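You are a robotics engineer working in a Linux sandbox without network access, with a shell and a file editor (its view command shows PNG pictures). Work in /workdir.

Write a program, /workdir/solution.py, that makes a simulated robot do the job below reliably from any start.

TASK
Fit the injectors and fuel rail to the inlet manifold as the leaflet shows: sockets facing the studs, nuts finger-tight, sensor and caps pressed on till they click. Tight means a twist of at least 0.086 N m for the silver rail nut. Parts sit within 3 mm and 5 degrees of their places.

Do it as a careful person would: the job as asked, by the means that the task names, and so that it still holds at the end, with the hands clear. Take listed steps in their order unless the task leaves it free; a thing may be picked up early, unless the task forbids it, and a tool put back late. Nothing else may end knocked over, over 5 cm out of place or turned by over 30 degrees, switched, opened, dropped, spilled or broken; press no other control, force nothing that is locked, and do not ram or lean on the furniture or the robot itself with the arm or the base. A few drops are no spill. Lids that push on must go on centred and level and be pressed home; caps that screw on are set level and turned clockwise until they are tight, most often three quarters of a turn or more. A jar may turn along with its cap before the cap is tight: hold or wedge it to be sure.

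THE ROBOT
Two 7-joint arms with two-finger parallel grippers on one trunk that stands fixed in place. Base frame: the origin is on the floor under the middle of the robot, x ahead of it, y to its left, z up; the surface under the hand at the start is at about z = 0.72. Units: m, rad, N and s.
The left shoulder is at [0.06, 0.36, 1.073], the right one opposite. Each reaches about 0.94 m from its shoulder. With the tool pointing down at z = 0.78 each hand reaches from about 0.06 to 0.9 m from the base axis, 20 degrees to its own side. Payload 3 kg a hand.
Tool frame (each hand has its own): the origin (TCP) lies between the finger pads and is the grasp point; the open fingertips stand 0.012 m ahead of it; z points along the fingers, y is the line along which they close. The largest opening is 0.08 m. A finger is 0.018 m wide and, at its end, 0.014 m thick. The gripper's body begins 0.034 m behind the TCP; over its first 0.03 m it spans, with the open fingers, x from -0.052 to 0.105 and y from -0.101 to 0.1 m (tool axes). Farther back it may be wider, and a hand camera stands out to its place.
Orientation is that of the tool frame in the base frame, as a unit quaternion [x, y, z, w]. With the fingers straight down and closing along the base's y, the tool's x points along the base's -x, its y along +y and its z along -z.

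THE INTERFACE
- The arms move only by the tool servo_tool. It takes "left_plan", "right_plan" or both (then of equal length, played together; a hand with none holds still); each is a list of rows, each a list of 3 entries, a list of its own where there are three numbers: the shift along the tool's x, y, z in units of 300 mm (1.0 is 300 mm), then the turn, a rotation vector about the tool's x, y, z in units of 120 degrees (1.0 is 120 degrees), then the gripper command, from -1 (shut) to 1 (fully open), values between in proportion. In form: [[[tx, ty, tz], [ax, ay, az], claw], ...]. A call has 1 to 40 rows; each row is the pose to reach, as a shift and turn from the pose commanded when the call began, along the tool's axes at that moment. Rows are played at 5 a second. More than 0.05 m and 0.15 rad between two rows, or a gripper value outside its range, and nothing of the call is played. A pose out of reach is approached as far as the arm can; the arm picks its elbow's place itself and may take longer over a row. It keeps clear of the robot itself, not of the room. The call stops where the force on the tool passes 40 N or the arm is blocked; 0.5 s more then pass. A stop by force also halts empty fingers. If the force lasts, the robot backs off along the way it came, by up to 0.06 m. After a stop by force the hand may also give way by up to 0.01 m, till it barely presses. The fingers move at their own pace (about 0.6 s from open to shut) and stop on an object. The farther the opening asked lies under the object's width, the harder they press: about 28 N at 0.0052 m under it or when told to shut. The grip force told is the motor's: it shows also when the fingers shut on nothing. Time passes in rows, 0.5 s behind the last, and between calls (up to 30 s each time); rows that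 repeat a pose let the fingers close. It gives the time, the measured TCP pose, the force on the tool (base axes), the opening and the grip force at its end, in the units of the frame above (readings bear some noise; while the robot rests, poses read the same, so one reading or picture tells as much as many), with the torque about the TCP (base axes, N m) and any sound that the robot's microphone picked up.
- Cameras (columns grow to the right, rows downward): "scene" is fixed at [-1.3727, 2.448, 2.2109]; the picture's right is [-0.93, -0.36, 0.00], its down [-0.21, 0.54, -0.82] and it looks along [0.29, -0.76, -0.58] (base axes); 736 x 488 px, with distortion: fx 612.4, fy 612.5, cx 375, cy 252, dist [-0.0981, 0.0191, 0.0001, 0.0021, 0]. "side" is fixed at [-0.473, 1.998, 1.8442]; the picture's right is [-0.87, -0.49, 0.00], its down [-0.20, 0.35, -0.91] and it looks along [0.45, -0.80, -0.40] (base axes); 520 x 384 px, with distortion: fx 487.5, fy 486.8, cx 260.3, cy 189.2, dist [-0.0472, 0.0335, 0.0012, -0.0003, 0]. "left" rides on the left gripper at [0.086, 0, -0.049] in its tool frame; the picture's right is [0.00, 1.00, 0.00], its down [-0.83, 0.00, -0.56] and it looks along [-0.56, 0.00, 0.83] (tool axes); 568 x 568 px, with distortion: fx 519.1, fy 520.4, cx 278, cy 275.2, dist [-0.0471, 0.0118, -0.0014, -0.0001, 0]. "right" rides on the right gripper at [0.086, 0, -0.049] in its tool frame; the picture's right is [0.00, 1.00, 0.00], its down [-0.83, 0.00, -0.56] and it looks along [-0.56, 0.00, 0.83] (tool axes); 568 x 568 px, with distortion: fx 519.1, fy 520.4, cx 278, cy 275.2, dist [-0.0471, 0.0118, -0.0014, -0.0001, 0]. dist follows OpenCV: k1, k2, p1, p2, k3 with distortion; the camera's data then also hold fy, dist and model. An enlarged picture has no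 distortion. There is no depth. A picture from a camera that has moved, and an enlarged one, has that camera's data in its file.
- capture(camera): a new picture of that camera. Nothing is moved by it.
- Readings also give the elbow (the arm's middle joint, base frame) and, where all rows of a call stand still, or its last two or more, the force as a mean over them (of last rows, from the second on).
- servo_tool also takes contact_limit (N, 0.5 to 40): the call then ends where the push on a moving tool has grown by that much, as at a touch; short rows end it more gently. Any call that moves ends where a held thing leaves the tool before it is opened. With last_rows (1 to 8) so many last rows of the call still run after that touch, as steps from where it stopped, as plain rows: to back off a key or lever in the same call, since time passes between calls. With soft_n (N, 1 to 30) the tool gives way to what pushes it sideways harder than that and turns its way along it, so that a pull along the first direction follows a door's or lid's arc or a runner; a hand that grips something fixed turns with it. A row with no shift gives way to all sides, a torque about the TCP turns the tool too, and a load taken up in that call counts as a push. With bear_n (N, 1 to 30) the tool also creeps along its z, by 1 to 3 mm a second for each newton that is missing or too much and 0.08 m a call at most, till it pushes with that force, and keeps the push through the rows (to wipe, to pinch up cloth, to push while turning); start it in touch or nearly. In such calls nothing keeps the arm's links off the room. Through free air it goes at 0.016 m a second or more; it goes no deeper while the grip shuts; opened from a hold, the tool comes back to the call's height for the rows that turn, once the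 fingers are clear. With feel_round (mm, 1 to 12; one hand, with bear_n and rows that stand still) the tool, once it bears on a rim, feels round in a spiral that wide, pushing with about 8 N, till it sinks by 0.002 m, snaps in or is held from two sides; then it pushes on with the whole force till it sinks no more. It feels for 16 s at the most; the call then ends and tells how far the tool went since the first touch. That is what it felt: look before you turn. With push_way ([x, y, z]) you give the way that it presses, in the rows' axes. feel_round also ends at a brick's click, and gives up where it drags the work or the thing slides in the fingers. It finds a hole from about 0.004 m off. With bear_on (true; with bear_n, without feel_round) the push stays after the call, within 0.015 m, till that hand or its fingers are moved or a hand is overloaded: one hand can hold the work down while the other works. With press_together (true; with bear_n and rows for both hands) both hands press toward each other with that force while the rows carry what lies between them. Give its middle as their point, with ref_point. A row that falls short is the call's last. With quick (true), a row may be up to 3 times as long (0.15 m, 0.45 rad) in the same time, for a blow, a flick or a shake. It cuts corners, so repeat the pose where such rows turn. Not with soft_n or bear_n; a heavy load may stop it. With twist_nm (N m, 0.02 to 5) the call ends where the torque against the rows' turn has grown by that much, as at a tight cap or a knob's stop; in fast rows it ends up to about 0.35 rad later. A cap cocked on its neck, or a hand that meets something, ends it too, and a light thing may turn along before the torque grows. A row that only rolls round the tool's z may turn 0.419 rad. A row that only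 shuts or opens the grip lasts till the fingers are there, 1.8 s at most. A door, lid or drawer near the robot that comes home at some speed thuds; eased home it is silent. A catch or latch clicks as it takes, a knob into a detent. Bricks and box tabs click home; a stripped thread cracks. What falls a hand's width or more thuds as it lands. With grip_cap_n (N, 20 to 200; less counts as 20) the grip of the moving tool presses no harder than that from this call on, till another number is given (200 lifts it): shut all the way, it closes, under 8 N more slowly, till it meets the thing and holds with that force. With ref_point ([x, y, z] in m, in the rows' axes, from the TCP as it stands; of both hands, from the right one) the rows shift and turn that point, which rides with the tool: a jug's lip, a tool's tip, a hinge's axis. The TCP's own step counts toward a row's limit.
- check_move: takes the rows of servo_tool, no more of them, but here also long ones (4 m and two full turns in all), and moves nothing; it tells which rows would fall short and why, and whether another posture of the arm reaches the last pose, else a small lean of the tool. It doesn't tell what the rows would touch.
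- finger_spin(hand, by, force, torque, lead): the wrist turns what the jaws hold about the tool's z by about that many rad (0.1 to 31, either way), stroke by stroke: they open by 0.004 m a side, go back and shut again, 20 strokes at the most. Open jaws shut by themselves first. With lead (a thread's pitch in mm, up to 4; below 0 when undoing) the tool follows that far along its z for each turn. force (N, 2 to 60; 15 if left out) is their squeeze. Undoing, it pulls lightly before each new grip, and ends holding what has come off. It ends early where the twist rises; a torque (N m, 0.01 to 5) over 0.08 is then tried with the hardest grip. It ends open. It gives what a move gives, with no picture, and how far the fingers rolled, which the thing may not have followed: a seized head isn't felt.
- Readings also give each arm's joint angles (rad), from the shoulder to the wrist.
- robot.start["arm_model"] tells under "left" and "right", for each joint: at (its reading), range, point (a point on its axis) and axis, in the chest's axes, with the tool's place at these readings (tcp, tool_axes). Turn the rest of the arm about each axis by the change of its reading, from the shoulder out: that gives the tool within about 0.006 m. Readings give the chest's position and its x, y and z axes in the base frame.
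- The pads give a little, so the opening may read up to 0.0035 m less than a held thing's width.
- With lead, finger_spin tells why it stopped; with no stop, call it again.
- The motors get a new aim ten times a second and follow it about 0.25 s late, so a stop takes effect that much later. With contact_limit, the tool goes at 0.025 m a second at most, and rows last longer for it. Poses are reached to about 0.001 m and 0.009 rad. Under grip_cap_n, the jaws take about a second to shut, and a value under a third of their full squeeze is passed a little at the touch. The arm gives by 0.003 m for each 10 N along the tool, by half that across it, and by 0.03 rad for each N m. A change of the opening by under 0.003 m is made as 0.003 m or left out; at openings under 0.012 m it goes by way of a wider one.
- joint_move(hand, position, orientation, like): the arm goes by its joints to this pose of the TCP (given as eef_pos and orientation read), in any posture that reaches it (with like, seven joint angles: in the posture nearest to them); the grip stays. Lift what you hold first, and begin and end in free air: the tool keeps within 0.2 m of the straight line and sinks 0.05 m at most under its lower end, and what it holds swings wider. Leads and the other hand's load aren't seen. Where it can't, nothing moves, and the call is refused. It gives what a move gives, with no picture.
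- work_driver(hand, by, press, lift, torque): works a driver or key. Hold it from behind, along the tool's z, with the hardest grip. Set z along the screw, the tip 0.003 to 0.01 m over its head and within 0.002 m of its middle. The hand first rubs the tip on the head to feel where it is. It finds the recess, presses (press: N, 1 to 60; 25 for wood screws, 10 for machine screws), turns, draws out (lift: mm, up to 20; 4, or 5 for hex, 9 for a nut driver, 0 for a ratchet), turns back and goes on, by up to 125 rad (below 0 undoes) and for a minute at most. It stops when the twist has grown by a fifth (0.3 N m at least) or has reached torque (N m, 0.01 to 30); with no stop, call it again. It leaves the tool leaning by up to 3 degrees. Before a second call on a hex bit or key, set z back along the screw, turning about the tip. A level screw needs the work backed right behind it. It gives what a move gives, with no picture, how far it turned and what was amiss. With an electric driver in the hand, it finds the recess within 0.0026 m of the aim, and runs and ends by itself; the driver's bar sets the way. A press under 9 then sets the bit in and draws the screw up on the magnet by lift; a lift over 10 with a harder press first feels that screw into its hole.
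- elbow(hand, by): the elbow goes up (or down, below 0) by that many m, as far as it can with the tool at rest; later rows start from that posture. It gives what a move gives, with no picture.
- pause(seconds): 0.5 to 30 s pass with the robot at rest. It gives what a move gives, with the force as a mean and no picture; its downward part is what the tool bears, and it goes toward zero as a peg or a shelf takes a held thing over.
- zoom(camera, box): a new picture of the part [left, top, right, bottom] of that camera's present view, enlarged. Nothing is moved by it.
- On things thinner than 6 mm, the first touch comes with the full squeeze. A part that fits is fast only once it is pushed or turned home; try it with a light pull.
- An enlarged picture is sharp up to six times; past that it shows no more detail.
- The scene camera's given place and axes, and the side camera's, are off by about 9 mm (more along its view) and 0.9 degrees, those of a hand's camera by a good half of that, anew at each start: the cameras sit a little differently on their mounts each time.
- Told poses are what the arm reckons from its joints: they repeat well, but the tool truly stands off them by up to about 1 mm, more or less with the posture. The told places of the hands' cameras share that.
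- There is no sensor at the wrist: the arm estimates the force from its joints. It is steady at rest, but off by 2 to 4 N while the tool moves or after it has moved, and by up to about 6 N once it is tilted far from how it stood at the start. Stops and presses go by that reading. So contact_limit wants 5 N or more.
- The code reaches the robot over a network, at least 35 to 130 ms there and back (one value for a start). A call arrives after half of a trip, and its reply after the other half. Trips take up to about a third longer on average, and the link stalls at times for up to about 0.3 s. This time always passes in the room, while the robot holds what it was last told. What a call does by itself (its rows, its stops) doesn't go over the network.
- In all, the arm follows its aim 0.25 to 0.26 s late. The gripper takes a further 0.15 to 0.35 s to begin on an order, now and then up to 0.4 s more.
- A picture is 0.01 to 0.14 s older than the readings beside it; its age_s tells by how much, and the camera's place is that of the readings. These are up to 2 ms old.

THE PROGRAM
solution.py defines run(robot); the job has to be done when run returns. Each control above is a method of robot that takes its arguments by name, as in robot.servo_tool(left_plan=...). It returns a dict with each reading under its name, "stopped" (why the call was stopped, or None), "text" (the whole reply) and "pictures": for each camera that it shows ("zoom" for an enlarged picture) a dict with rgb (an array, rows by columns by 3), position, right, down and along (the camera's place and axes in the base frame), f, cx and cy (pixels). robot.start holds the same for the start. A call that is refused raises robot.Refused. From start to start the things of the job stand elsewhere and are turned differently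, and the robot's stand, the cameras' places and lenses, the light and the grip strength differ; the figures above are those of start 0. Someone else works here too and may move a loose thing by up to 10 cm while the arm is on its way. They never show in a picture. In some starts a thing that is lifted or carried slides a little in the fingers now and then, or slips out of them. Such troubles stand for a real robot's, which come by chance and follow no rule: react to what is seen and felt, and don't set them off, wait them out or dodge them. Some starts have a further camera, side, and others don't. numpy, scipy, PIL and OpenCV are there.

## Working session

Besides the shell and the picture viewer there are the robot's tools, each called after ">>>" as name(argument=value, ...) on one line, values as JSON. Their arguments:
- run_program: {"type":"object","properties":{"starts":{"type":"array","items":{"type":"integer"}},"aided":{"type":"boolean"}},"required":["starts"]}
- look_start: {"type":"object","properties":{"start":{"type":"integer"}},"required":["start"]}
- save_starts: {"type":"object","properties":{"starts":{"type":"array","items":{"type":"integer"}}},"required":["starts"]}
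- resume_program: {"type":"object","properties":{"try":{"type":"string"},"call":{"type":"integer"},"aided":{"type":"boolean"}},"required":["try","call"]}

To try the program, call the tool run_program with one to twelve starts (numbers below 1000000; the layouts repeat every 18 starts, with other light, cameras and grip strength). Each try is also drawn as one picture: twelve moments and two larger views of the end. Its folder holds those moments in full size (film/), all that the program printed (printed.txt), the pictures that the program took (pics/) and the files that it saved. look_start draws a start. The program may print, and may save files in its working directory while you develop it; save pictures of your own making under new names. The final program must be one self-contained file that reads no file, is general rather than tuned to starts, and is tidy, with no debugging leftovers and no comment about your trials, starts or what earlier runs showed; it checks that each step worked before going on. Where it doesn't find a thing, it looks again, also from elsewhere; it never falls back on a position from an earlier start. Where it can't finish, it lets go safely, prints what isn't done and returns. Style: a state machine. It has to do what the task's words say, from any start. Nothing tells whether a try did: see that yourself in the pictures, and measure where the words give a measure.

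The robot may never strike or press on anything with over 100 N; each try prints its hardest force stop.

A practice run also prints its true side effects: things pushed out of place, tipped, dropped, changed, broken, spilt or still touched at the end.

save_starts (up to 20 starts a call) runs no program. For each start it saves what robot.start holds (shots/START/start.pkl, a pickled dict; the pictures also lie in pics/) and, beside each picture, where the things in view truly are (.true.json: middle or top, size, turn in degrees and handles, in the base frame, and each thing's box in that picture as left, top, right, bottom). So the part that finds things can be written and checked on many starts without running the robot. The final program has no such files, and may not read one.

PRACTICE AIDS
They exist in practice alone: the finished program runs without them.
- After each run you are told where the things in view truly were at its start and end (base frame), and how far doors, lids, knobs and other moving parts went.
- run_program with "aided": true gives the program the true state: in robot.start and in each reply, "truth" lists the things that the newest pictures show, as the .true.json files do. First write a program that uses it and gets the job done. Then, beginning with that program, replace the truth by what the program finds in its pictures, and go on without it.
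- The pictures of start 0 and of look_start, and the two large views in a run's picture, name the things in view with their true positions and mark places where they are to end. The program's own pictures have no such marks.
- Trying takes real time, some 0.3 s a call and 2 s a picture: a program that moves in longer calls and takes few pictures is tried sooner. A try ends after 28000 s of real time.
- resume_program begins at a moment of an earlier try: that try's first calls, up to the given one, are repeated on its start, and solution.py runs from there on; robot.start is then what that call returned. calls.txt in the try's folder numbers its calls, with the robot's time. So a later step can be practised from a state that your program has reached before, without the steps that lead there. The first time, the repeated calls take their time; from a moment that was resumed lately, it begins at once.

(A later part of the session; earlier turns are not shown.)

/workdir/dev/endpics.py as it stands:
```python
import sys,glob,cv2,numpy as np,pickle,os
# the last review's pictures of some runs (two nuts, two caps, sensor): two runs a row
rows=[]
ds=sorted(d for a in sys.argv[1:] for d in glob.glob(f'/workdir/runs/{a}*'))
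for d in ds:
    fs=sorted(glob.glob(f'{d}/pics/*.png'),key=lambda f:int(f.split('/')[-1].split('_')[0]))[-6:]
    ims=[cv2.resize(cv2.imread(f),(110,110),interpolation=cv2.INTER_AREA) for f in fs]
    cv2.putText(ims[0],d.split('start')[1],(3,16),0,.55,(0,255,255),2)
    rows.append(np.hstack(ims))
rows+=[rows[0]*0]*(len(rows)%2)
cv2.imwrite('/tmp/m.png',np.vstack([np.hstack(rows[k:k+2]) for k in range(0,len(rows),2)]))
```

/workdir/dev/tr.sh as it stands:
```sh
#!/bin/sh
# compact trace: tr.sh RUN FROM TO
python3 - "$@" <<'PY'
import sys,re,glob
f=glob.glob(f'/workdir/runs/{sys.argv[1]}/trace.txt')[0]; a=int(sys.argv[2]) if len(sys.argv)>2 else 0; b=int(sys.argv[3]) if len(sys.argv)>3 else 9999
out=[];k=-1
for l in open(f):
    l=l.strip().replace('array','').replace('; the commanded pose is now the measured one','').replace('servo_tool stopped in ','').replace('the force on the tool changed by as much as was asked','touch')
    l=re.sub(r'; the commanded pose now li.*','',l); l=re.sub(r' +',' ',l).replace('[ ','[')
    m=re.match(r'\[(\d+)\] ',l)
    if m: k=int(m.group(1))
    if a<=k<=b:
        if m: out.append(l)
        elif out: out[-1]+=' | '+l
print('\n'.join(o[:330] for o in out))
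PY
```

View /tmp/m.png

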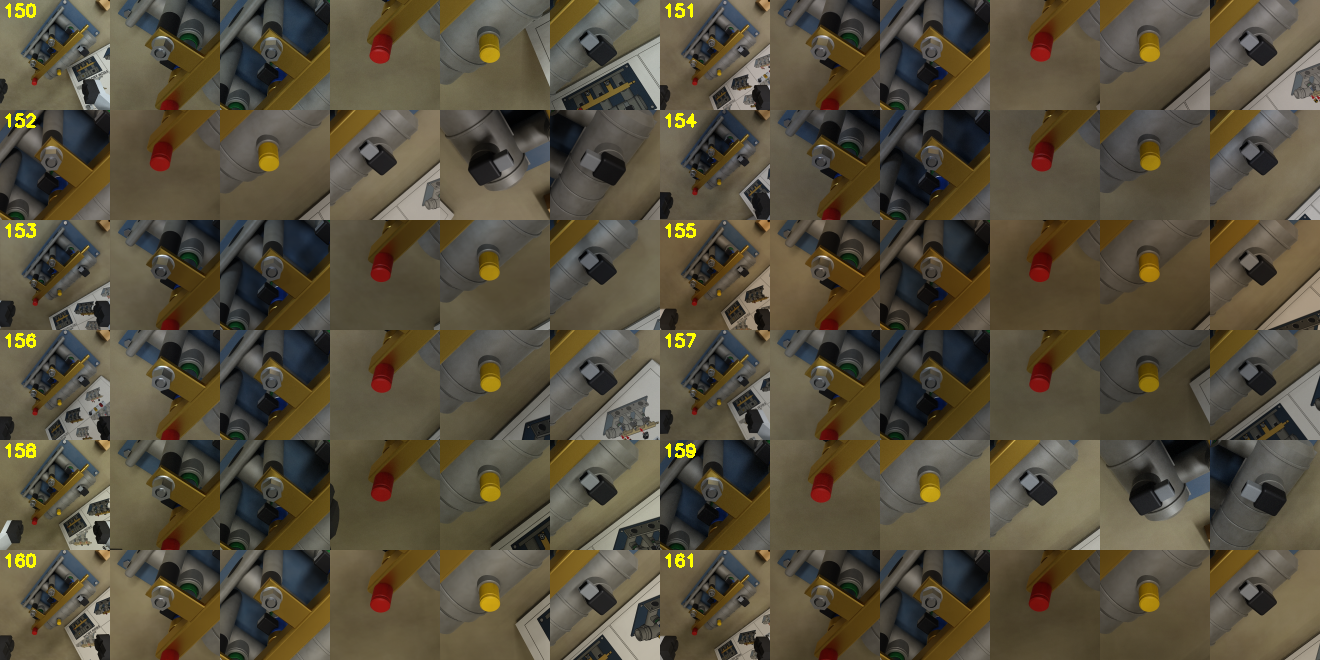

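```bash
cd /workdir; dev/tr.sh 036_start156 8 16 | cut -c1-200; dev/tr.sh 036_start157 15 23 | cut -c1-200; dev/tr.sh 036_start155 2 7 | cut -c1-200; dev/tr.sh 036_start155 13 17 | cut -c1-200; echo; dev/tr.sh 036_start157 33 60 | cut -c1-220
```

```text
[8] t112 c49 p18 check | near_seat 1 seal (([-0.4, -0. , -0.5]), ([0.3, -0.2, 0. ]))
[9] t112 c50 p19 choose | l seal at [-136 402 6] -> SEAT c4.3 th0 pick0 tip7 w19+14
[10] t112 c50 p19 approach | refit (([1.4, -0.8, 0.3]), '0 deg', 'sharp 0.86') | l seal at [-135 401 6] -> SEAT c4.3 th0 pick0 tip7 w19+14
[11] t117 c52 p20 pick | TROUBLE the grip on the seal is wrong
[12] t124 c57 p20 recover
[13] t127 c59 p21 choose | l seal at [123 56 6] -> SEAT c5.3 th0 pick0 tip7 w19+14
[14] t127 c59 p21 approach | refit (([0.1, -0.3, 1.3]), '2 deg', 'sharp 0.63') | l seal at [123 56 7] -> SEAT c6.6 th0 pick0 tip7 w19+8
[15] t138 c65 p24 pick
[16] t147 c70 p24 carry | slide [-0.1 0.1 1.2] [0. -0. 0.1] drift [0.2 -0.4 0.6] open 15.1
[15] t146 c67 p21 check | near_seat 1 seal (([-0.1, 0.6, -0.4]), ([0.2, 0.1, 0. ]))
[16] t146 c68 p22 choose | l seal at [-145 318 6] -> SEAT c5.2 th0 pick0 tip7 w19+14
[17] t146 c68 p22 approach | refit (([1.3, -0. , 0.2]), '4 deg', 'sharp 0.84') | l seal at [-143 318 6] -> SEAT c5.1 th0 pick0 tip7 w19+14
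[18] t154 c71 p23 pick | TROUBLE the grip on the seal is wrong
[19] t161 c76 p23 recover
[20] t164 c78 p24 choose | l seal at [-81 356 6] -> SEAT c3.9 th0 pick0 tip7 w19+14
[21] t164 c78 p24 approach | refit (([-0. , 0.2, 0.1]), '0 deg', 'sharp 0.85') | l seal at [-81 357 6] -> SEAT c3.9 th0 pick0 tip7 w19+14
[22] t166 c80 p25 pick
[23] t174 c85 p25 carry | slide [-0.1 0.2 1.2] [-0.2 0.1 -0.1] drift [0.5 -0.2 -0.3] open 15.4
[2] t58 c37 p16 choose | l seal at [-40 317 7] -> SEAT c4.0 th0 pick0 tip7 w19+14
[3] t58 c37 p16 approach | refit (([0.4, -0. , 0.1]), '0 deg', 'sharp 0.89') | l seal at [-39 317 7] -> SEAT c4.0 th0 pick0 tip7 w19+14
[4] t85 c39 p17 pick | TROUBLE the grip on the seal is wrong
[5] t92 c44 p17 recover
[6] t95 c46 p18 choose | l seal at [-52 432 6] -> SEAT c4.0 th0 pick0 tip7 w19+14
[7] t95 c46 p18 approach | refit (([0.3, -0.5, 0.1]), '9 deg', 'sharp 0.87') | l seal at [-51 432 6] -> SEAT c4.0 th0 pick0 tip7 w19+14
[13] t118 c61 p21 choose | l seal at [-39 317 7] -> SEAT c4.0 th0 pick0 tip7 w19+14
[14] t118 c61 p21 approach | refit None
[15] t122 c63 p22 search | missing {}
[16] t124 c65 p23 choose | l seal at [-36 219 6] -> SEAT c3.8 th0 pick0 tip7 w19+14
[17] t124 c65 p23 approach | refit (([0.3, 0.6, 0.2]), '0 deg', 'sharp 0.80') | l seal at [-36 219 6] -> SEAT c3.8 th0 pick0 tip7 w19+14

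[33] t228 c109 p29 choose | l injector at [-188 -220 9] -> holder(35, 325) c8.3 th80 pick11 tip55 w30+14
[34] t228 c109 p29 approach | refit (([-1.2, 1.2, 0.1]), '0 deg', 'sharp 0.52') | l injector at [-189 -218 9] -> holder(35, 325) c5.0 th80 pick11 tip55 w30+14
[35] t245 c114 p30 pick
[36] t254 c119 p30 carry | 120 row 11 (left hand): the held thing left the tool | TROUBLE stopped in row 11 (left hand): the held thing left the tool
[37] t258 c120 p30 recover
[38] t261 c122 p31 search | missing {}
[39] t261 c122 p31 choose
[40] t261 c122 p31 review | near_seat 2 seal (([-0.4, -0.1, 0.2]), ([-0.3, 0.8, -0. ])) | near_seat 2 seal (([0.4, 0.4, 0.5]), ([-0.8, 1. , -0. ])) | near_seat 2 seal (([-0.5, -0.5, 1.1]), ([-0.2, 0.3, -0.2]))
[41] t272 c132 p39 choose | l injector at [-231 -100 9] -> holder(35, 325) c7.9 th80 pick11 tip55 w30+14
[42] t272 c132 p39 approach | refit (([0.2, 0.6, 0.2]), '0 deg', 'sharp 0.57') | l injector at [-231 -100 9] -> holder(35, 325) c4.5 th80 pick11 tip55 w30+14
[43] t282 c134 p40 pick
[44] t291 c139 p40 carry | 140 row 30 (left hand): the held thing left the tool | TROUBLE stopped in row 30 (left hand): the held thing left the tool
[45] t299 c140 p40 recover
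[46] t302 c141 p40 replan | l injector at [-50 172 135] -> holder(35, 270) c6.2 th80 pick11 tip55 w30+14
[47] t302 c141 p40 carry | TROUBLE the injector has slipped out
[48] t302 c141 p40 recover
[49] t305 c143 p41 search | missing {}
[50] t305 c143 p41 choose
[51] t305 c143 p41 review | near_seat 2 seal (([-0.2, -0. , -0.3]), ([-0.2, 0.4, -0. ])) | near_seat 2 seal (([-0. , 0.6, -0.3]), ([-0.3, -0.3, 0.1])) | near_seat 2 seal (([-0.3, -0.3, 0.6]), ([-0.3, -0.3, -0. ]))
[52] t312 c153 p49 choose | l injector at [97 463 9] -> holder(35, 270) c7.3 th80 pick11 tip58 w30+14 | cpu 11.2
[53] t312 c153 p49 approach | refit (([0.8, 0.1, 0.4]), '1 deg', 'sharp 0.48') | l injector at [98 463 9] -> holder(35, 270) c3.8 th80 pick11 tip58 w30+14
[54] t328 c155 p50 pick
[55] t337 c160 p50 carry | 161 row 7 (left hand): the held thing left the tool | TROUBLE stopped in row 7 (left hand): the held thing left the tool
[56] t340 c161 p50 recover
[57] t343 c163 p51 search | missing {}
[58] t343 c163 p51 choose
[59] t343 c163 p51 review | near_seat 2 seal (([0.7, 0.4, 0.5]), ([0.2, -0.2, -0. ])) | near_seat 2 seal (([0.9, 0.7, 0.4]), ([0.3, -0.1, 0. ])) | near_seat 2 seal (([0.8, -0.4, 1.4]), ([0. , 0.1, 0. ]))
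[60] t352 c173 p59 choose | l injector at [74 419 21] -> holder(35, 270) c5.6 th70 pick4 tip36 w17+14 | cpu 10.6
```

>>> run_program(starts=[162,163,164,165,166,167,168,169,170], aided=false)

```text
start 162: the program ran to its end; ended at 1117 s after 412 calls; force stops 0; side effects: none; picture: runs/037_start162/film.png
truly, at the start (base frame, m): injector seal middle [0.521, 0.003, 0.726], turned 56.0 degrees; fuel injector middle [0.542, 0.215, 0.728], turned -161.0 degrees; fuel injector middle [0.663, 0.281, 0.728], turned 92.0 degrees; injector seal middle [0.423, 0.3, 0.726], turned 91.0 degrees; fuel injector middle [0.475, 0.226, 0.728], turned 131.0 degrees; fuel rail middle [0.627, -0.32, 0.74], turned -6.0 degrees; silver rail nut middle [0.601, -0.237, 0.725], turned -116.0 degrees; silver rail nut middle [0.809, -0.075, 0.725], turned 62.0 degrees; air sensor middle [0.768, 0.495, 0.731], turned 157.0 degrees; yellow vacuum cap middle [0.651, -0.141, 0.728], turned -18.0 degrees; red valve cap middle [0.782, 0.241, 0.728], turned -90.0 degrees
truly, at the end (base frame, m): injector seal middle [0.628, 0.052, 0.782], turned 33.0 degrees; fuel injector middle [0.621, 0.052, 0.804], turned -90.0 degrees; fuel injector middle [0.622, 0.13, 0.804], turned -90.0 degrees; injector seal middle [0.628, 0.208, 0.782], turned 93.0 degrees; fuel injector middle [0.622, 0.208, 0.804], turned -90.0 degrees; fuel rail middle [0.608, 0.141, 0.854], turned -90.0 degrees; silver rail nut middle [0.588, 0.169, 0.868], turned -15.0 degrees; air sensor middle [0.696, 0.19, 0.802], turned -90.0 degrees; red valve cap middle [0.627, 0.042, 0.871], turned -89.0 degrees
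The job is done.

start 163: the program ran to its end; ended at 1042 s after 394 calls; force stops 0; side effects: none; picture: runs/037_start163/film.png
truly, at the start (base frame, m): injector seal middle [0.734, 0.302, 0.726], turned 134.0 degrees; fuel injector middle [0.478, 0.269, 0.728], turned -31.0 degrees; injector seal middle [0.769, 0.23, 0.726], turned 174.0 degrees; fuel injector middle [0.732, 0.143, 0.728], turned 41.0 degrees; fuel injector middle [0.409, 0.107, 0.728], turned -75.0 degrees; rail spacer middle [0.54, -0.415, 0.735], turned -35.0 degrees; rail spacer middle [0.49, 0.057, 0.735], turned -137.0 degrees; fuel rail middle [0.673, -0.227, 0.74], turned 131.0 degrees; silver rail nut middle [0.537, -0.35, 0.725], turned 153.0 degrees; yellow vacuum cap middle [0.609, -0.431, 0.728], turned -168.0 degrees; red valve cap middle [0.531, 0.186, 0.728], turned -86.0 degrees
truly, at the end (base frame, m): injector seal middle [0.578, -0.098, 0.782], turned 89.0 degrees; fuel injector middle [0.571, -0.02, 0.804], turned -89.0 degrees; injector seal middle [0.578, 0.058, 0.782], turned -165.0 degrees; fuel injector middle [0.571, -0.098, 0.804], turned -90.0 degrees; fuel injector middle [0.571, 0.058, 0.804], turned -90.0 degrees; rail spacer middle [0.538, -0.058, 0.843], turned -171.0 degrees; fuel rail middle [0.558, -0.009, 0.854], turned -90.0 degrees; air sensor middle [0.646, 0.04, 0.802], turned -90.0 degrees; red valve cap middle [0.578, -0.108, 0.871], turned -104.0 degrees
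The job is done.

start 164: the program ran to its end; ended at 1131 s after 450 calls; force stops 0; side effects: none; picture: runs/037_start164/film.png
truly, at the start (base frame, m): injector seal middle [0.768, 0.545, 0.726], turned -72.0 degrees; fuel injector middle [0.78, 0.467, 0.728], turned 173.0 degrees; injector seal middle [0.86, 0.291, 0.726], turned 86.0 degrees; fuel injector middle [0.553, 0.274, 0.728], turned -58.0 degrees; injector seal middle [0.822, 0.401, 0.726], turned 149.0 degrees; fuel injector middle [0.545, 0.17, 0.728], turned -33.0 degrees; rail spacer middle [0.562, 0.067, 0.735], turned 128.0 degrees; rail spacer middle [0.568, -0.011, 0.735], turned -4.0 degrees; fuel rail middle [0.779, -0.155, 0.74], turned -106.0 degrees; silver rail nut middle [0.751, -0.434, 0.725], turned -61.0 degrees; air sensor middle [0.614, 0.426, 0.731], turned 134.0 degrees; yellow vacuum cap middle [0.668, -0.284, 0.728], turned -54.0 degrees; red valve cap middle [0.657, 0.399, 0.728], turned 62.0 degrees
truly, at the end (base frame, m): injector seal middle [0.678, 0.08, 0.782], turned -50.0 degrees; fuel injector middle [0.672, 0.002, 0.804], turned -90.0 degrees; injector seal middle [0.678, 0.158, 0.782], turned 10.0 degrees; fuel injector middle [0.671, 0.08, 0.804], turned -90.0 degrees; injector seal middle [0.678, 0.003, 0.782], turned 81.0 degrees; fuel injector middle [0.671, 0.158, 0.804], turned -90.0 degrees; rail spacer middle [0.638, 0.119, 0.843], turned 135.0 degrees; fuel rail middle [0.658, 0.092, 0.854], turned -90.0 degrees; air sensor middle [0.746, 0.14, 0.802], turned -90.0 degrees; red valve cap middle [0.678, -0.007, 0.871], turned 39.0 degrees
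Trouble in pick: the grip on the seal is wrong
Trouble in carry: stopped in row 21 (left hand): the held thing left the tool; the commanded pose is now the measured one
Trouble in pick: the fuel rail has fallen back
The job is done.

start 165: the program ran to its end; ended at 1071 s after 401 calls; force stops 0; side effects: none; picture: runs/037_start165/film.png
truly, at the start (base frame, m): injector seal middle [0.474, 0.424, 0.726], turned 42.0 degrees; fuel injector middle [0.451, 0.308, 0.728], turned -15.0 degrees; injector seal middle [0.674, 0.313, 0.726], turned 12.0 degrees; fuel injector middle [0.731, 0.321, 0.728], turned 33.0 degrees; injector seal middle [0.712, 0.421, 0.726], turned -113.0 degrees; fuel injector middle [0.464, 0.198, 0.728], turned -164.0 degrees; rail spacer middle [0.576, -0.16, 0.735], turned 30.0 degrees; rail spacer middle [0.724, 0.168, 0.735], turned -23.0 degrees; fuel rail middle [0.741, -0.119, 0.74], turned 94.0 degrees; silver rail nut middle [0.666, -0.195, 0.725], turned -78.0 degrees; silver rail nut middle [0.664, -0.093, 0.725], turned 61.0 degrees; air sensor middle [0.543, 0.278, 0.731], turned 17.0 degrees; yellow vacuum cap middle [0.579, -0.279, 0.728], turned -20.0 degrees; red valve cap middle [0.736, 0.543, 0.728], turned -22.0 degrees
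truly, at the end (base frame, m): injector seal middle [0.578, 0.158, 0.782], turned -82.0 degrees; fuel injector middle [0.571, 0.002, 0.804], turned -89.0 degrees; injector seal middle [0.578, 0.002, 0.782], turned -41.0 degrees; fuel injector middle [0.571, 0.081, 0.804], turned -90.0 degrees; injector seal middle [0.578, 0.08, 0.782], turned -92.0 degrees; fuel injector middle [0.571, 0.158, 0.804], turned -90.0 degrees; rail spacer middle [0.538, 0.042, 0.843], turned 49.0 degrees; rail spacer middle [0.538, 0.12, 0.843], turned -48.0 degrees; fuel rail middle [0.558, 0.092, 0.854], turned -90.0 degrees; silver rail nut middle [0.538, 0.119, 0.868], turned 45.0 degrees; air sensor middle [0.646, 0.14, 0.802], turned -90.0 degrees; yellow vacuum cap middle [0.653, 0.02, 0.801], turned -32.0 degrees; red valve cap middle [0.578, -0.007, 0.871], turned -52.0 degrees
Trouble in carry: there is no free way
The job is done.

start 166: the program ran to its end; ended at 1093 s after 410 calls; force stops 0; side effects: none; picture: runs/037_start166/film.png
truly, at the start (base frame, m): injector seal middle [0.503, 0.64, 0.726], turned -172.0 degrees; fuel injector middle [0.361, 0.405, 0.728], turned -176.0 degrees; injector seal middle [0.504, 0.547, 0.726], turned -74.0 degrees; fuel injector middle [0.588, 0.335, 0.728], turned -90.0 degrees; injector seal middle [0.73, 0.463, 0.726], turned -143.0 degrees; fuel injector middle [0.435, 0.199, 0.728], turned 2.0 degrees; rail spacer middle [0.668, 0.016, 0.735], turned -82.0 degrees; rail spacer middle [0.473, -0.002, 0.735], turned 48.0 degrees; fuel rail middle [0.724, -0.177, 0.74], turned 75.0 degrees; silver rail nut middle [0.566, -0.085, 0.725], turned 177.0 degrees; silver rail nut middle [0.508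, -0.166, 0.725], turned -168.0 degrees; yellow vacuum cap middle [0.608, -0.294, 0.728], turned -26.0 degrees; red valve cap middle [0.444, 0.543, 0.728], turned -14.0 degrees
truly, at the end (base frame, m): fuel injector middle [0.571, 0.102, 0.804], turned -90.0 degrees; injector seal middle [0.578, 0.18, 0.782], turned -60.0 degrees; fuel injector middle [0.571, 0.18, 0.804], turned -90.0 degrees; injector seal middle [0.578, 0.102, 0.782], turned 141.0 degrees; fuel injector middle [0.571, 0.258, 0.804], turned -90.0 degrees; fuel rail middle [0.559, 0.191, 0.854], turned -90.0 degrees; silver rail nut middle [0.538, 0.141, 0.868], turned 163.0 degrees; silver rail nut middle [0.538, 0.219, 0.868], turned -165.0 degrees; air sensor middle [0.646, 0.24, 0.802], turned -90.0 degrees; yellow vacuum cap middle [0.653, 0.12, 0.801], turned -45.0 degrees; red valve cap middle [0.579, 0.092, 0.871], turned -30.0 degrees
Trouble in carry: stopped in row 28 (right hand): the held thing left the tool; the commanded pose is now the measured one
The job is done.

start 167: the program ran to its end; ended at 1267 s after 486 calls; force stops 0; side effects: none; picture: runs/037_start167/film.png
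truly, at the start (base frame, m): injector seal middle [0.828, 0.177, 0.726], turned 98.0 degrees; fuel injector middle [0.513, 0.403, 0.728], turned -137.0 degrees; injector seal middle [0.514, 0.284, 0.726], turned -176.0 degrees; fuel injector middle [0.898, 0.329, 0.728], turned 29.0 degrees; injector seal middle [0.593, 0.152, 0.726], turned 168.0 degrees; fuel injector middle [0.52, 0.064, 0.728], turned 13.0 degrees; rail spacer middle [0.763, -0.186, 0.735], turned -48.0 degrees; rail spacer middle [0.755, -0.247, 0.735], turned 109.0 degrees; fuel rail middle [0.692, -0.303, 0.74], turned -89.0 degrees; silver rail nut middle [0.828, -0.356, 0.725], turned -174.0 degrees; silver rail nut middle [0.598, -0.203, 0.725], turned -32.0 degrees; air sensor middle [0.627, 0.35, 0.731], turned 63.0 degrees; yellow vacuum cap middle [0.497, -0.267, 0.728], turned -165.0 degrees; red valve cap middle [0.655, 0.187, 0.728], turned -107.0 degrees
truly, at the end (base frame, m): injector seal middle [0.678, 0.058, 0.782], turned 23.0 degrees; fuel injector middle [0.672, -0.02, 0.804], turned -89.0 degrees; injector seal middle [0.678, -0.02, 0.782], turned 175.0 degrees; fuel injector middle [0.672, 0.059, 0.804], turned -90.0 degrees; injector seal middle [0.678, -0.098, 0.782], turned 178.0 degrees; fuel injector middle [0.671, -0.098, 0.804], turned -90.0 degrees; rail spacer middle [0.638, 0.02, 0.843], turned -53.0 degrees; rail spacer middle [0.638, -0.059, 0.843], turned 111.0 degrees; fuel rail middle [0.659, -0.009, 0.854], turned -90.0 degrees; silver rail nut middle [0.638, 0.019, 0.868], turned -166.0 degrees; silver rail nut middle [0.638, -0.059, 0.868], turned -44.0 degrees; air sensor middle [0.746, 0.04, 0.802], turned -90.0 degrees; yellow vacuum cap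 middle [0.753, -0.08, 0.801], turned -180.0 degrees; red valve cap middle [0.679, -0.108, 0.871], turned -105.0 degrees
The seal is not home yet
The injector is not home yet
Trouble in pick: the air sensor has fallen back
The job is done.

start 168: the program ran to its end; ended at 1077 s after 401 calls; force stops 0; side effects: none; picture: runs/037_start168/film.png
truly, at the start (base frame, m): injector seal middle [0.612, 0.368, 0.726], turned -71.0 degrees; fuel injector middle [0.673, 0.473, 0.748], turned 165.0 degrees; injector seal middle [0.576, 0.291, 0.726], turned 41.0 degrees; fuel injector middle [0.406, 0.455, 0.728], turned -56.0 degrees; injector seal middle [0.572, 0.247, 0.726], turned -16.0 degrees; fuel injector middle [0.601, 0.607, 0.728], turned -74.0 degrees; rail spacer middle [0.444, 0.072, 0.735], turned -63.0 degrees; rail spacer middle [0.415, -0.226, 0.735], turned 146.0 degrees; fuel rail middle [0.646, -0.202, 0.74], turned -88.0 degrees; silver rail nut middle [0.426, -0.041, 0.725], turned 75.0 degrees; silver rail nut middle [0.562, -0.31, 0.725], turned 125.0 degrees; air sensor middle [0.586, 0.504, 0.731], turned -173.0 degrees; yellow vacuum cap middle [0.731, -0.111, 0.728], turned 169.0 degrees
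truly, at the end (base frame, m): injector seal middle [0.628, 0.002, 0.782], turned -94.0 degrees; fuel injector middle [0.621, 0.158, 0.804], turned -90.0 degrees; injector seal middle [0.628, 0.158, 0.782], turned 41.0 degrees; fuel injector middle [0.621, 0.002, 0.804], turned -90.0 degrees; injector seal middle [0.628, 0.08, 0.782], turned -50.0 degrees; fuel injector middle [0.621, 0.08, 0.804], turned -90.0 degrees; rail spacer middle [0.588, 0.042, 0.843], turned -65.0 degrees; rail spacer middle [0.588, 0.119, 0.843], turned 135.0 degrees; fuel rail middle [0.608, 0.092, 0.854], turned -90.0 degrees; silver rail nut middle [0.588, 0.041, 0.868], turned 60.0 degrees; air sensor middle [0.696, 0.14, 0.802], turned -89.0 degrees; yellow vacuum cap middle [0.703, 0.02, 0.801], turned 176.0 degrees
Trouble in pick: the fingers have met something
Trouble in pick: the fingers have met something
The job is done.

start 169: the program ran to its end; ended at 1086 s after 411 calls; force stops 0; side effects: none; picture: runs/037_start169/film.png
truly, at the start (base frame, m): injector seal middle [0.452, 0.113, 0.726], turned -170.0 degrees; fuel injector middle [0.658, 0.191, 0.728], turned -81.0 degrees; injector seal middle [0.64, 0.522, 0.726], turned 14.0 degrees; fuel injector middle [0.553, 0.406, 0.728], turned 9.0 degrees; injector seal middle [0.506, 0.152, 0.726], turned -112.0 degrees; fuel injector middle [0.608, -0.092, 0.734], turned -57.0 degrees; rail spacer middle [0.555, 0.193, 0.735], turned -131.0 degrees; rail spacer middle [0.446, 0.054, 0.735], turned 11.0 degrees; fuel rail middle [0.6, -0.238, 0.74], turned 146.0 degrees; silver rail nut middle [0.758, -0.221, 0.725], turned -113.0 degrees; silver rail nut middle [0.652, -0.411,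 0.725], turned 63.0 degrees; air sensor middle [0.743, 0.377, 0.731], turned 117.0 degrees; yellow vacuum cap middle [0.482, -0.016, 0.728], turned 114.0 degrees; red valve cap middle [0.511, 0.384, 0.728], turned 130.0 degrees; leaflet middle [0.91, -0.033, 0.853], turned -87.0 degrees
truly, at the end (base frame, m): injector seal middle [0.628, -0.048, 0.782], turned -175.0 degrees; fuel injector middle [0.621, -0.048, 0.804], turned -89.0 degrees; injector seal middle [0.628, 0.108, 0.782], turned 33.0 degrees; fuel injector middle [0.622, 0.108, 0.804], turned -90.0 degrees; injector seal middle [0.628, 0.03, 0.782], turned -105.0 degrees; fuel injector middle [0.621, 0.03, 0.804], turned -90.0 degrees; rail spacer middle [0.588, 0.069, 0.843], turned -124.0 degrees; rail spacer middle [0.588, -0.009, 0.843], turned 7.0 degrees; fuel rail middle [0.608, 0.041, 0.854], turned -90.0 degrees; silver rail nut middle [0.588, -0.009, 0.868], turned -136.0 degrees; air sensor middle [0.696, 0.09, 0.802], turned -89.0 degrees; yellow vacuum cap middle [0.703, -0.03, 0.801], turned 97.0 degrees; red valve cap middle [0.628, -0.058, 0.871], turned 126.0 degrees
The injector is not home yet
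The job is done.

start 170: the program ran to its end; ended at 1079 s after 403 calls; force stops 0; side effects: none; picture: runs/037_start170/film.png
truly, at the start (base frame, m): fuel injector middle [0.747, 0.491, 0.728], turned 19.0 degrees; injector seal middle [0.423, 0.252, 0.726], turned 139.0 degrees; fuel injector middle [0.405, 0.075, 0.728], turned -139.0 degrees; injector seal middle [0.538, 0.252, 0.726], turned -64.0 degrees; fuel injector middle [0.798, 0.381, 0.728], turned -29.0 degrees; rail spacer middle [0.727, -0.196, 0.735], turned 57.0 degrees; rail spacer middle [0.393, -0.166, 0.735], turned 49.0 degrees; fuel rail middle [0.557, -0.177, 0.74], turned -103.0 degrees; silver rail nut middle [0.655, -0.331, 0.725], turned 121.0 degrees; air sensor middle [0.41, 0.387, 0.731], turned -93.0 degrees; leaflet middle [0.872, 0.027, 0.853], turned -87.0 degrees
truly, at the end (base frame, m): fuel injector middle [0.571, 0.08, 0.804], turned -90.0 degrees; injector seal middle [0.578, 0.159, 0.782], turned 149.0 degrees; fuel injector middle [0.571, 0.003, 0.804], turned -90.0 degrees; injector seal middle [0.578, 0.08, 0.782], turned -89.0 degrees; fuel injector middle [0.572, 0.158, 0.804], turned -90.0 degrees; rail spacer middle [0.538, 0.041, 0.843], turned 65.0 degrees; rail spacer middle [0.538, 0.118, 0.843], turned 55.0 degrees; fuel rail middle [0.559, 0.092, 0.854], turned -90.0 degrees; air sensor middle [0.646, 0.14, 0.802], turned -89.0 degrees
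The injector is not home yet
The job is done.
```

```bash
cd /workdir; ./py dev/endpics.py 037; for n in 165 167 168 169 170; do grep -n -E "TROUBLE|near_seat [34] (seal|inj)" runs/037_start$n/trace.txt | cut -c1-130 | tr -s ' ' | sed "s/^/$n /; s/array//g"; done; grep -h -B3 "no free way" runs/037_start165/trace.txt | cut -c1-150
```

```text
165 39: TROUBLE there is no free way
167 46: near_seat 3 seal (([ 0.3, -0. , 4.6]), ([ 20.5, 2.7, -17.5]))
167 176: near_seat 3 injector (([-0. , -0.6, 3. ]), ([ 0.2, -0.6, 1.3]))
167 322: TROUBLE the air sensor has fallen back
168 113: TROUBLE the fingers have met something
168 122: TROUBLE the fingers have met something
169 112: near_seat 3 injector (([-0.1, -0.5, 0.9]), ([ 0. , 0.1, -6.1]))
170 109: near_seat 3 injector (([ 0.2, -0. , 0.3]), ([0.1, 0. , 4.3]))
[18] t137 c71 p23 pick
[19] t145 c76 p23 carry
   REFUSED joint_move was refused: it found no way there; nothing moved
    TROUBLE there is no free way
```

View /tmp/m.png

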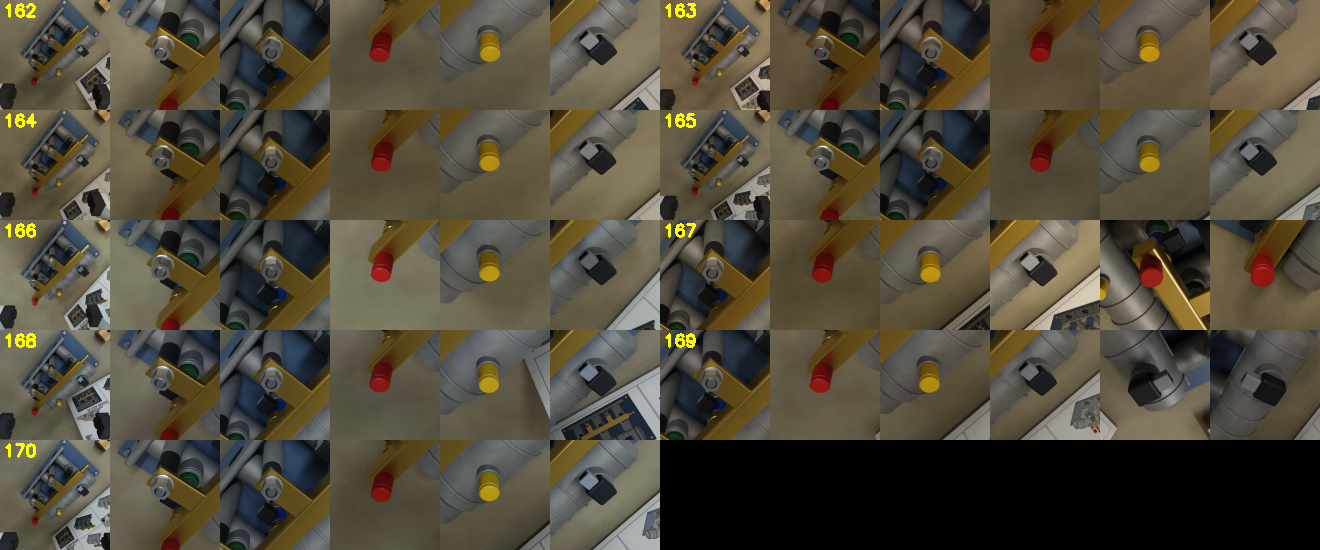

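```bash
cd /workdir && cat build.sh && ./build.sh && ./py dev/unused.py; wc -l solution.py && ./py -c "import solution; print(solution.run)" ; grep -n "open(\|pickle\|np.load\|imread\|imwrite\|truth" solution.py | head; ls; ls tries 2>/dev/null | tail -5
```

```text
#!/bin/sh
cd /workdir; cat src/*.py "$@" > solution.py
local match_edges score 731
local match_edges score 736
name NOTHING 305
longest [129, 129, 129, 130, 130] 0
2477 solution.py
<function run at 0x7f8d0ede4540>
build.sh
cache
dev
pics
py
runs
shots
solution.py
src
start0
texts.txt
trace.txt
```

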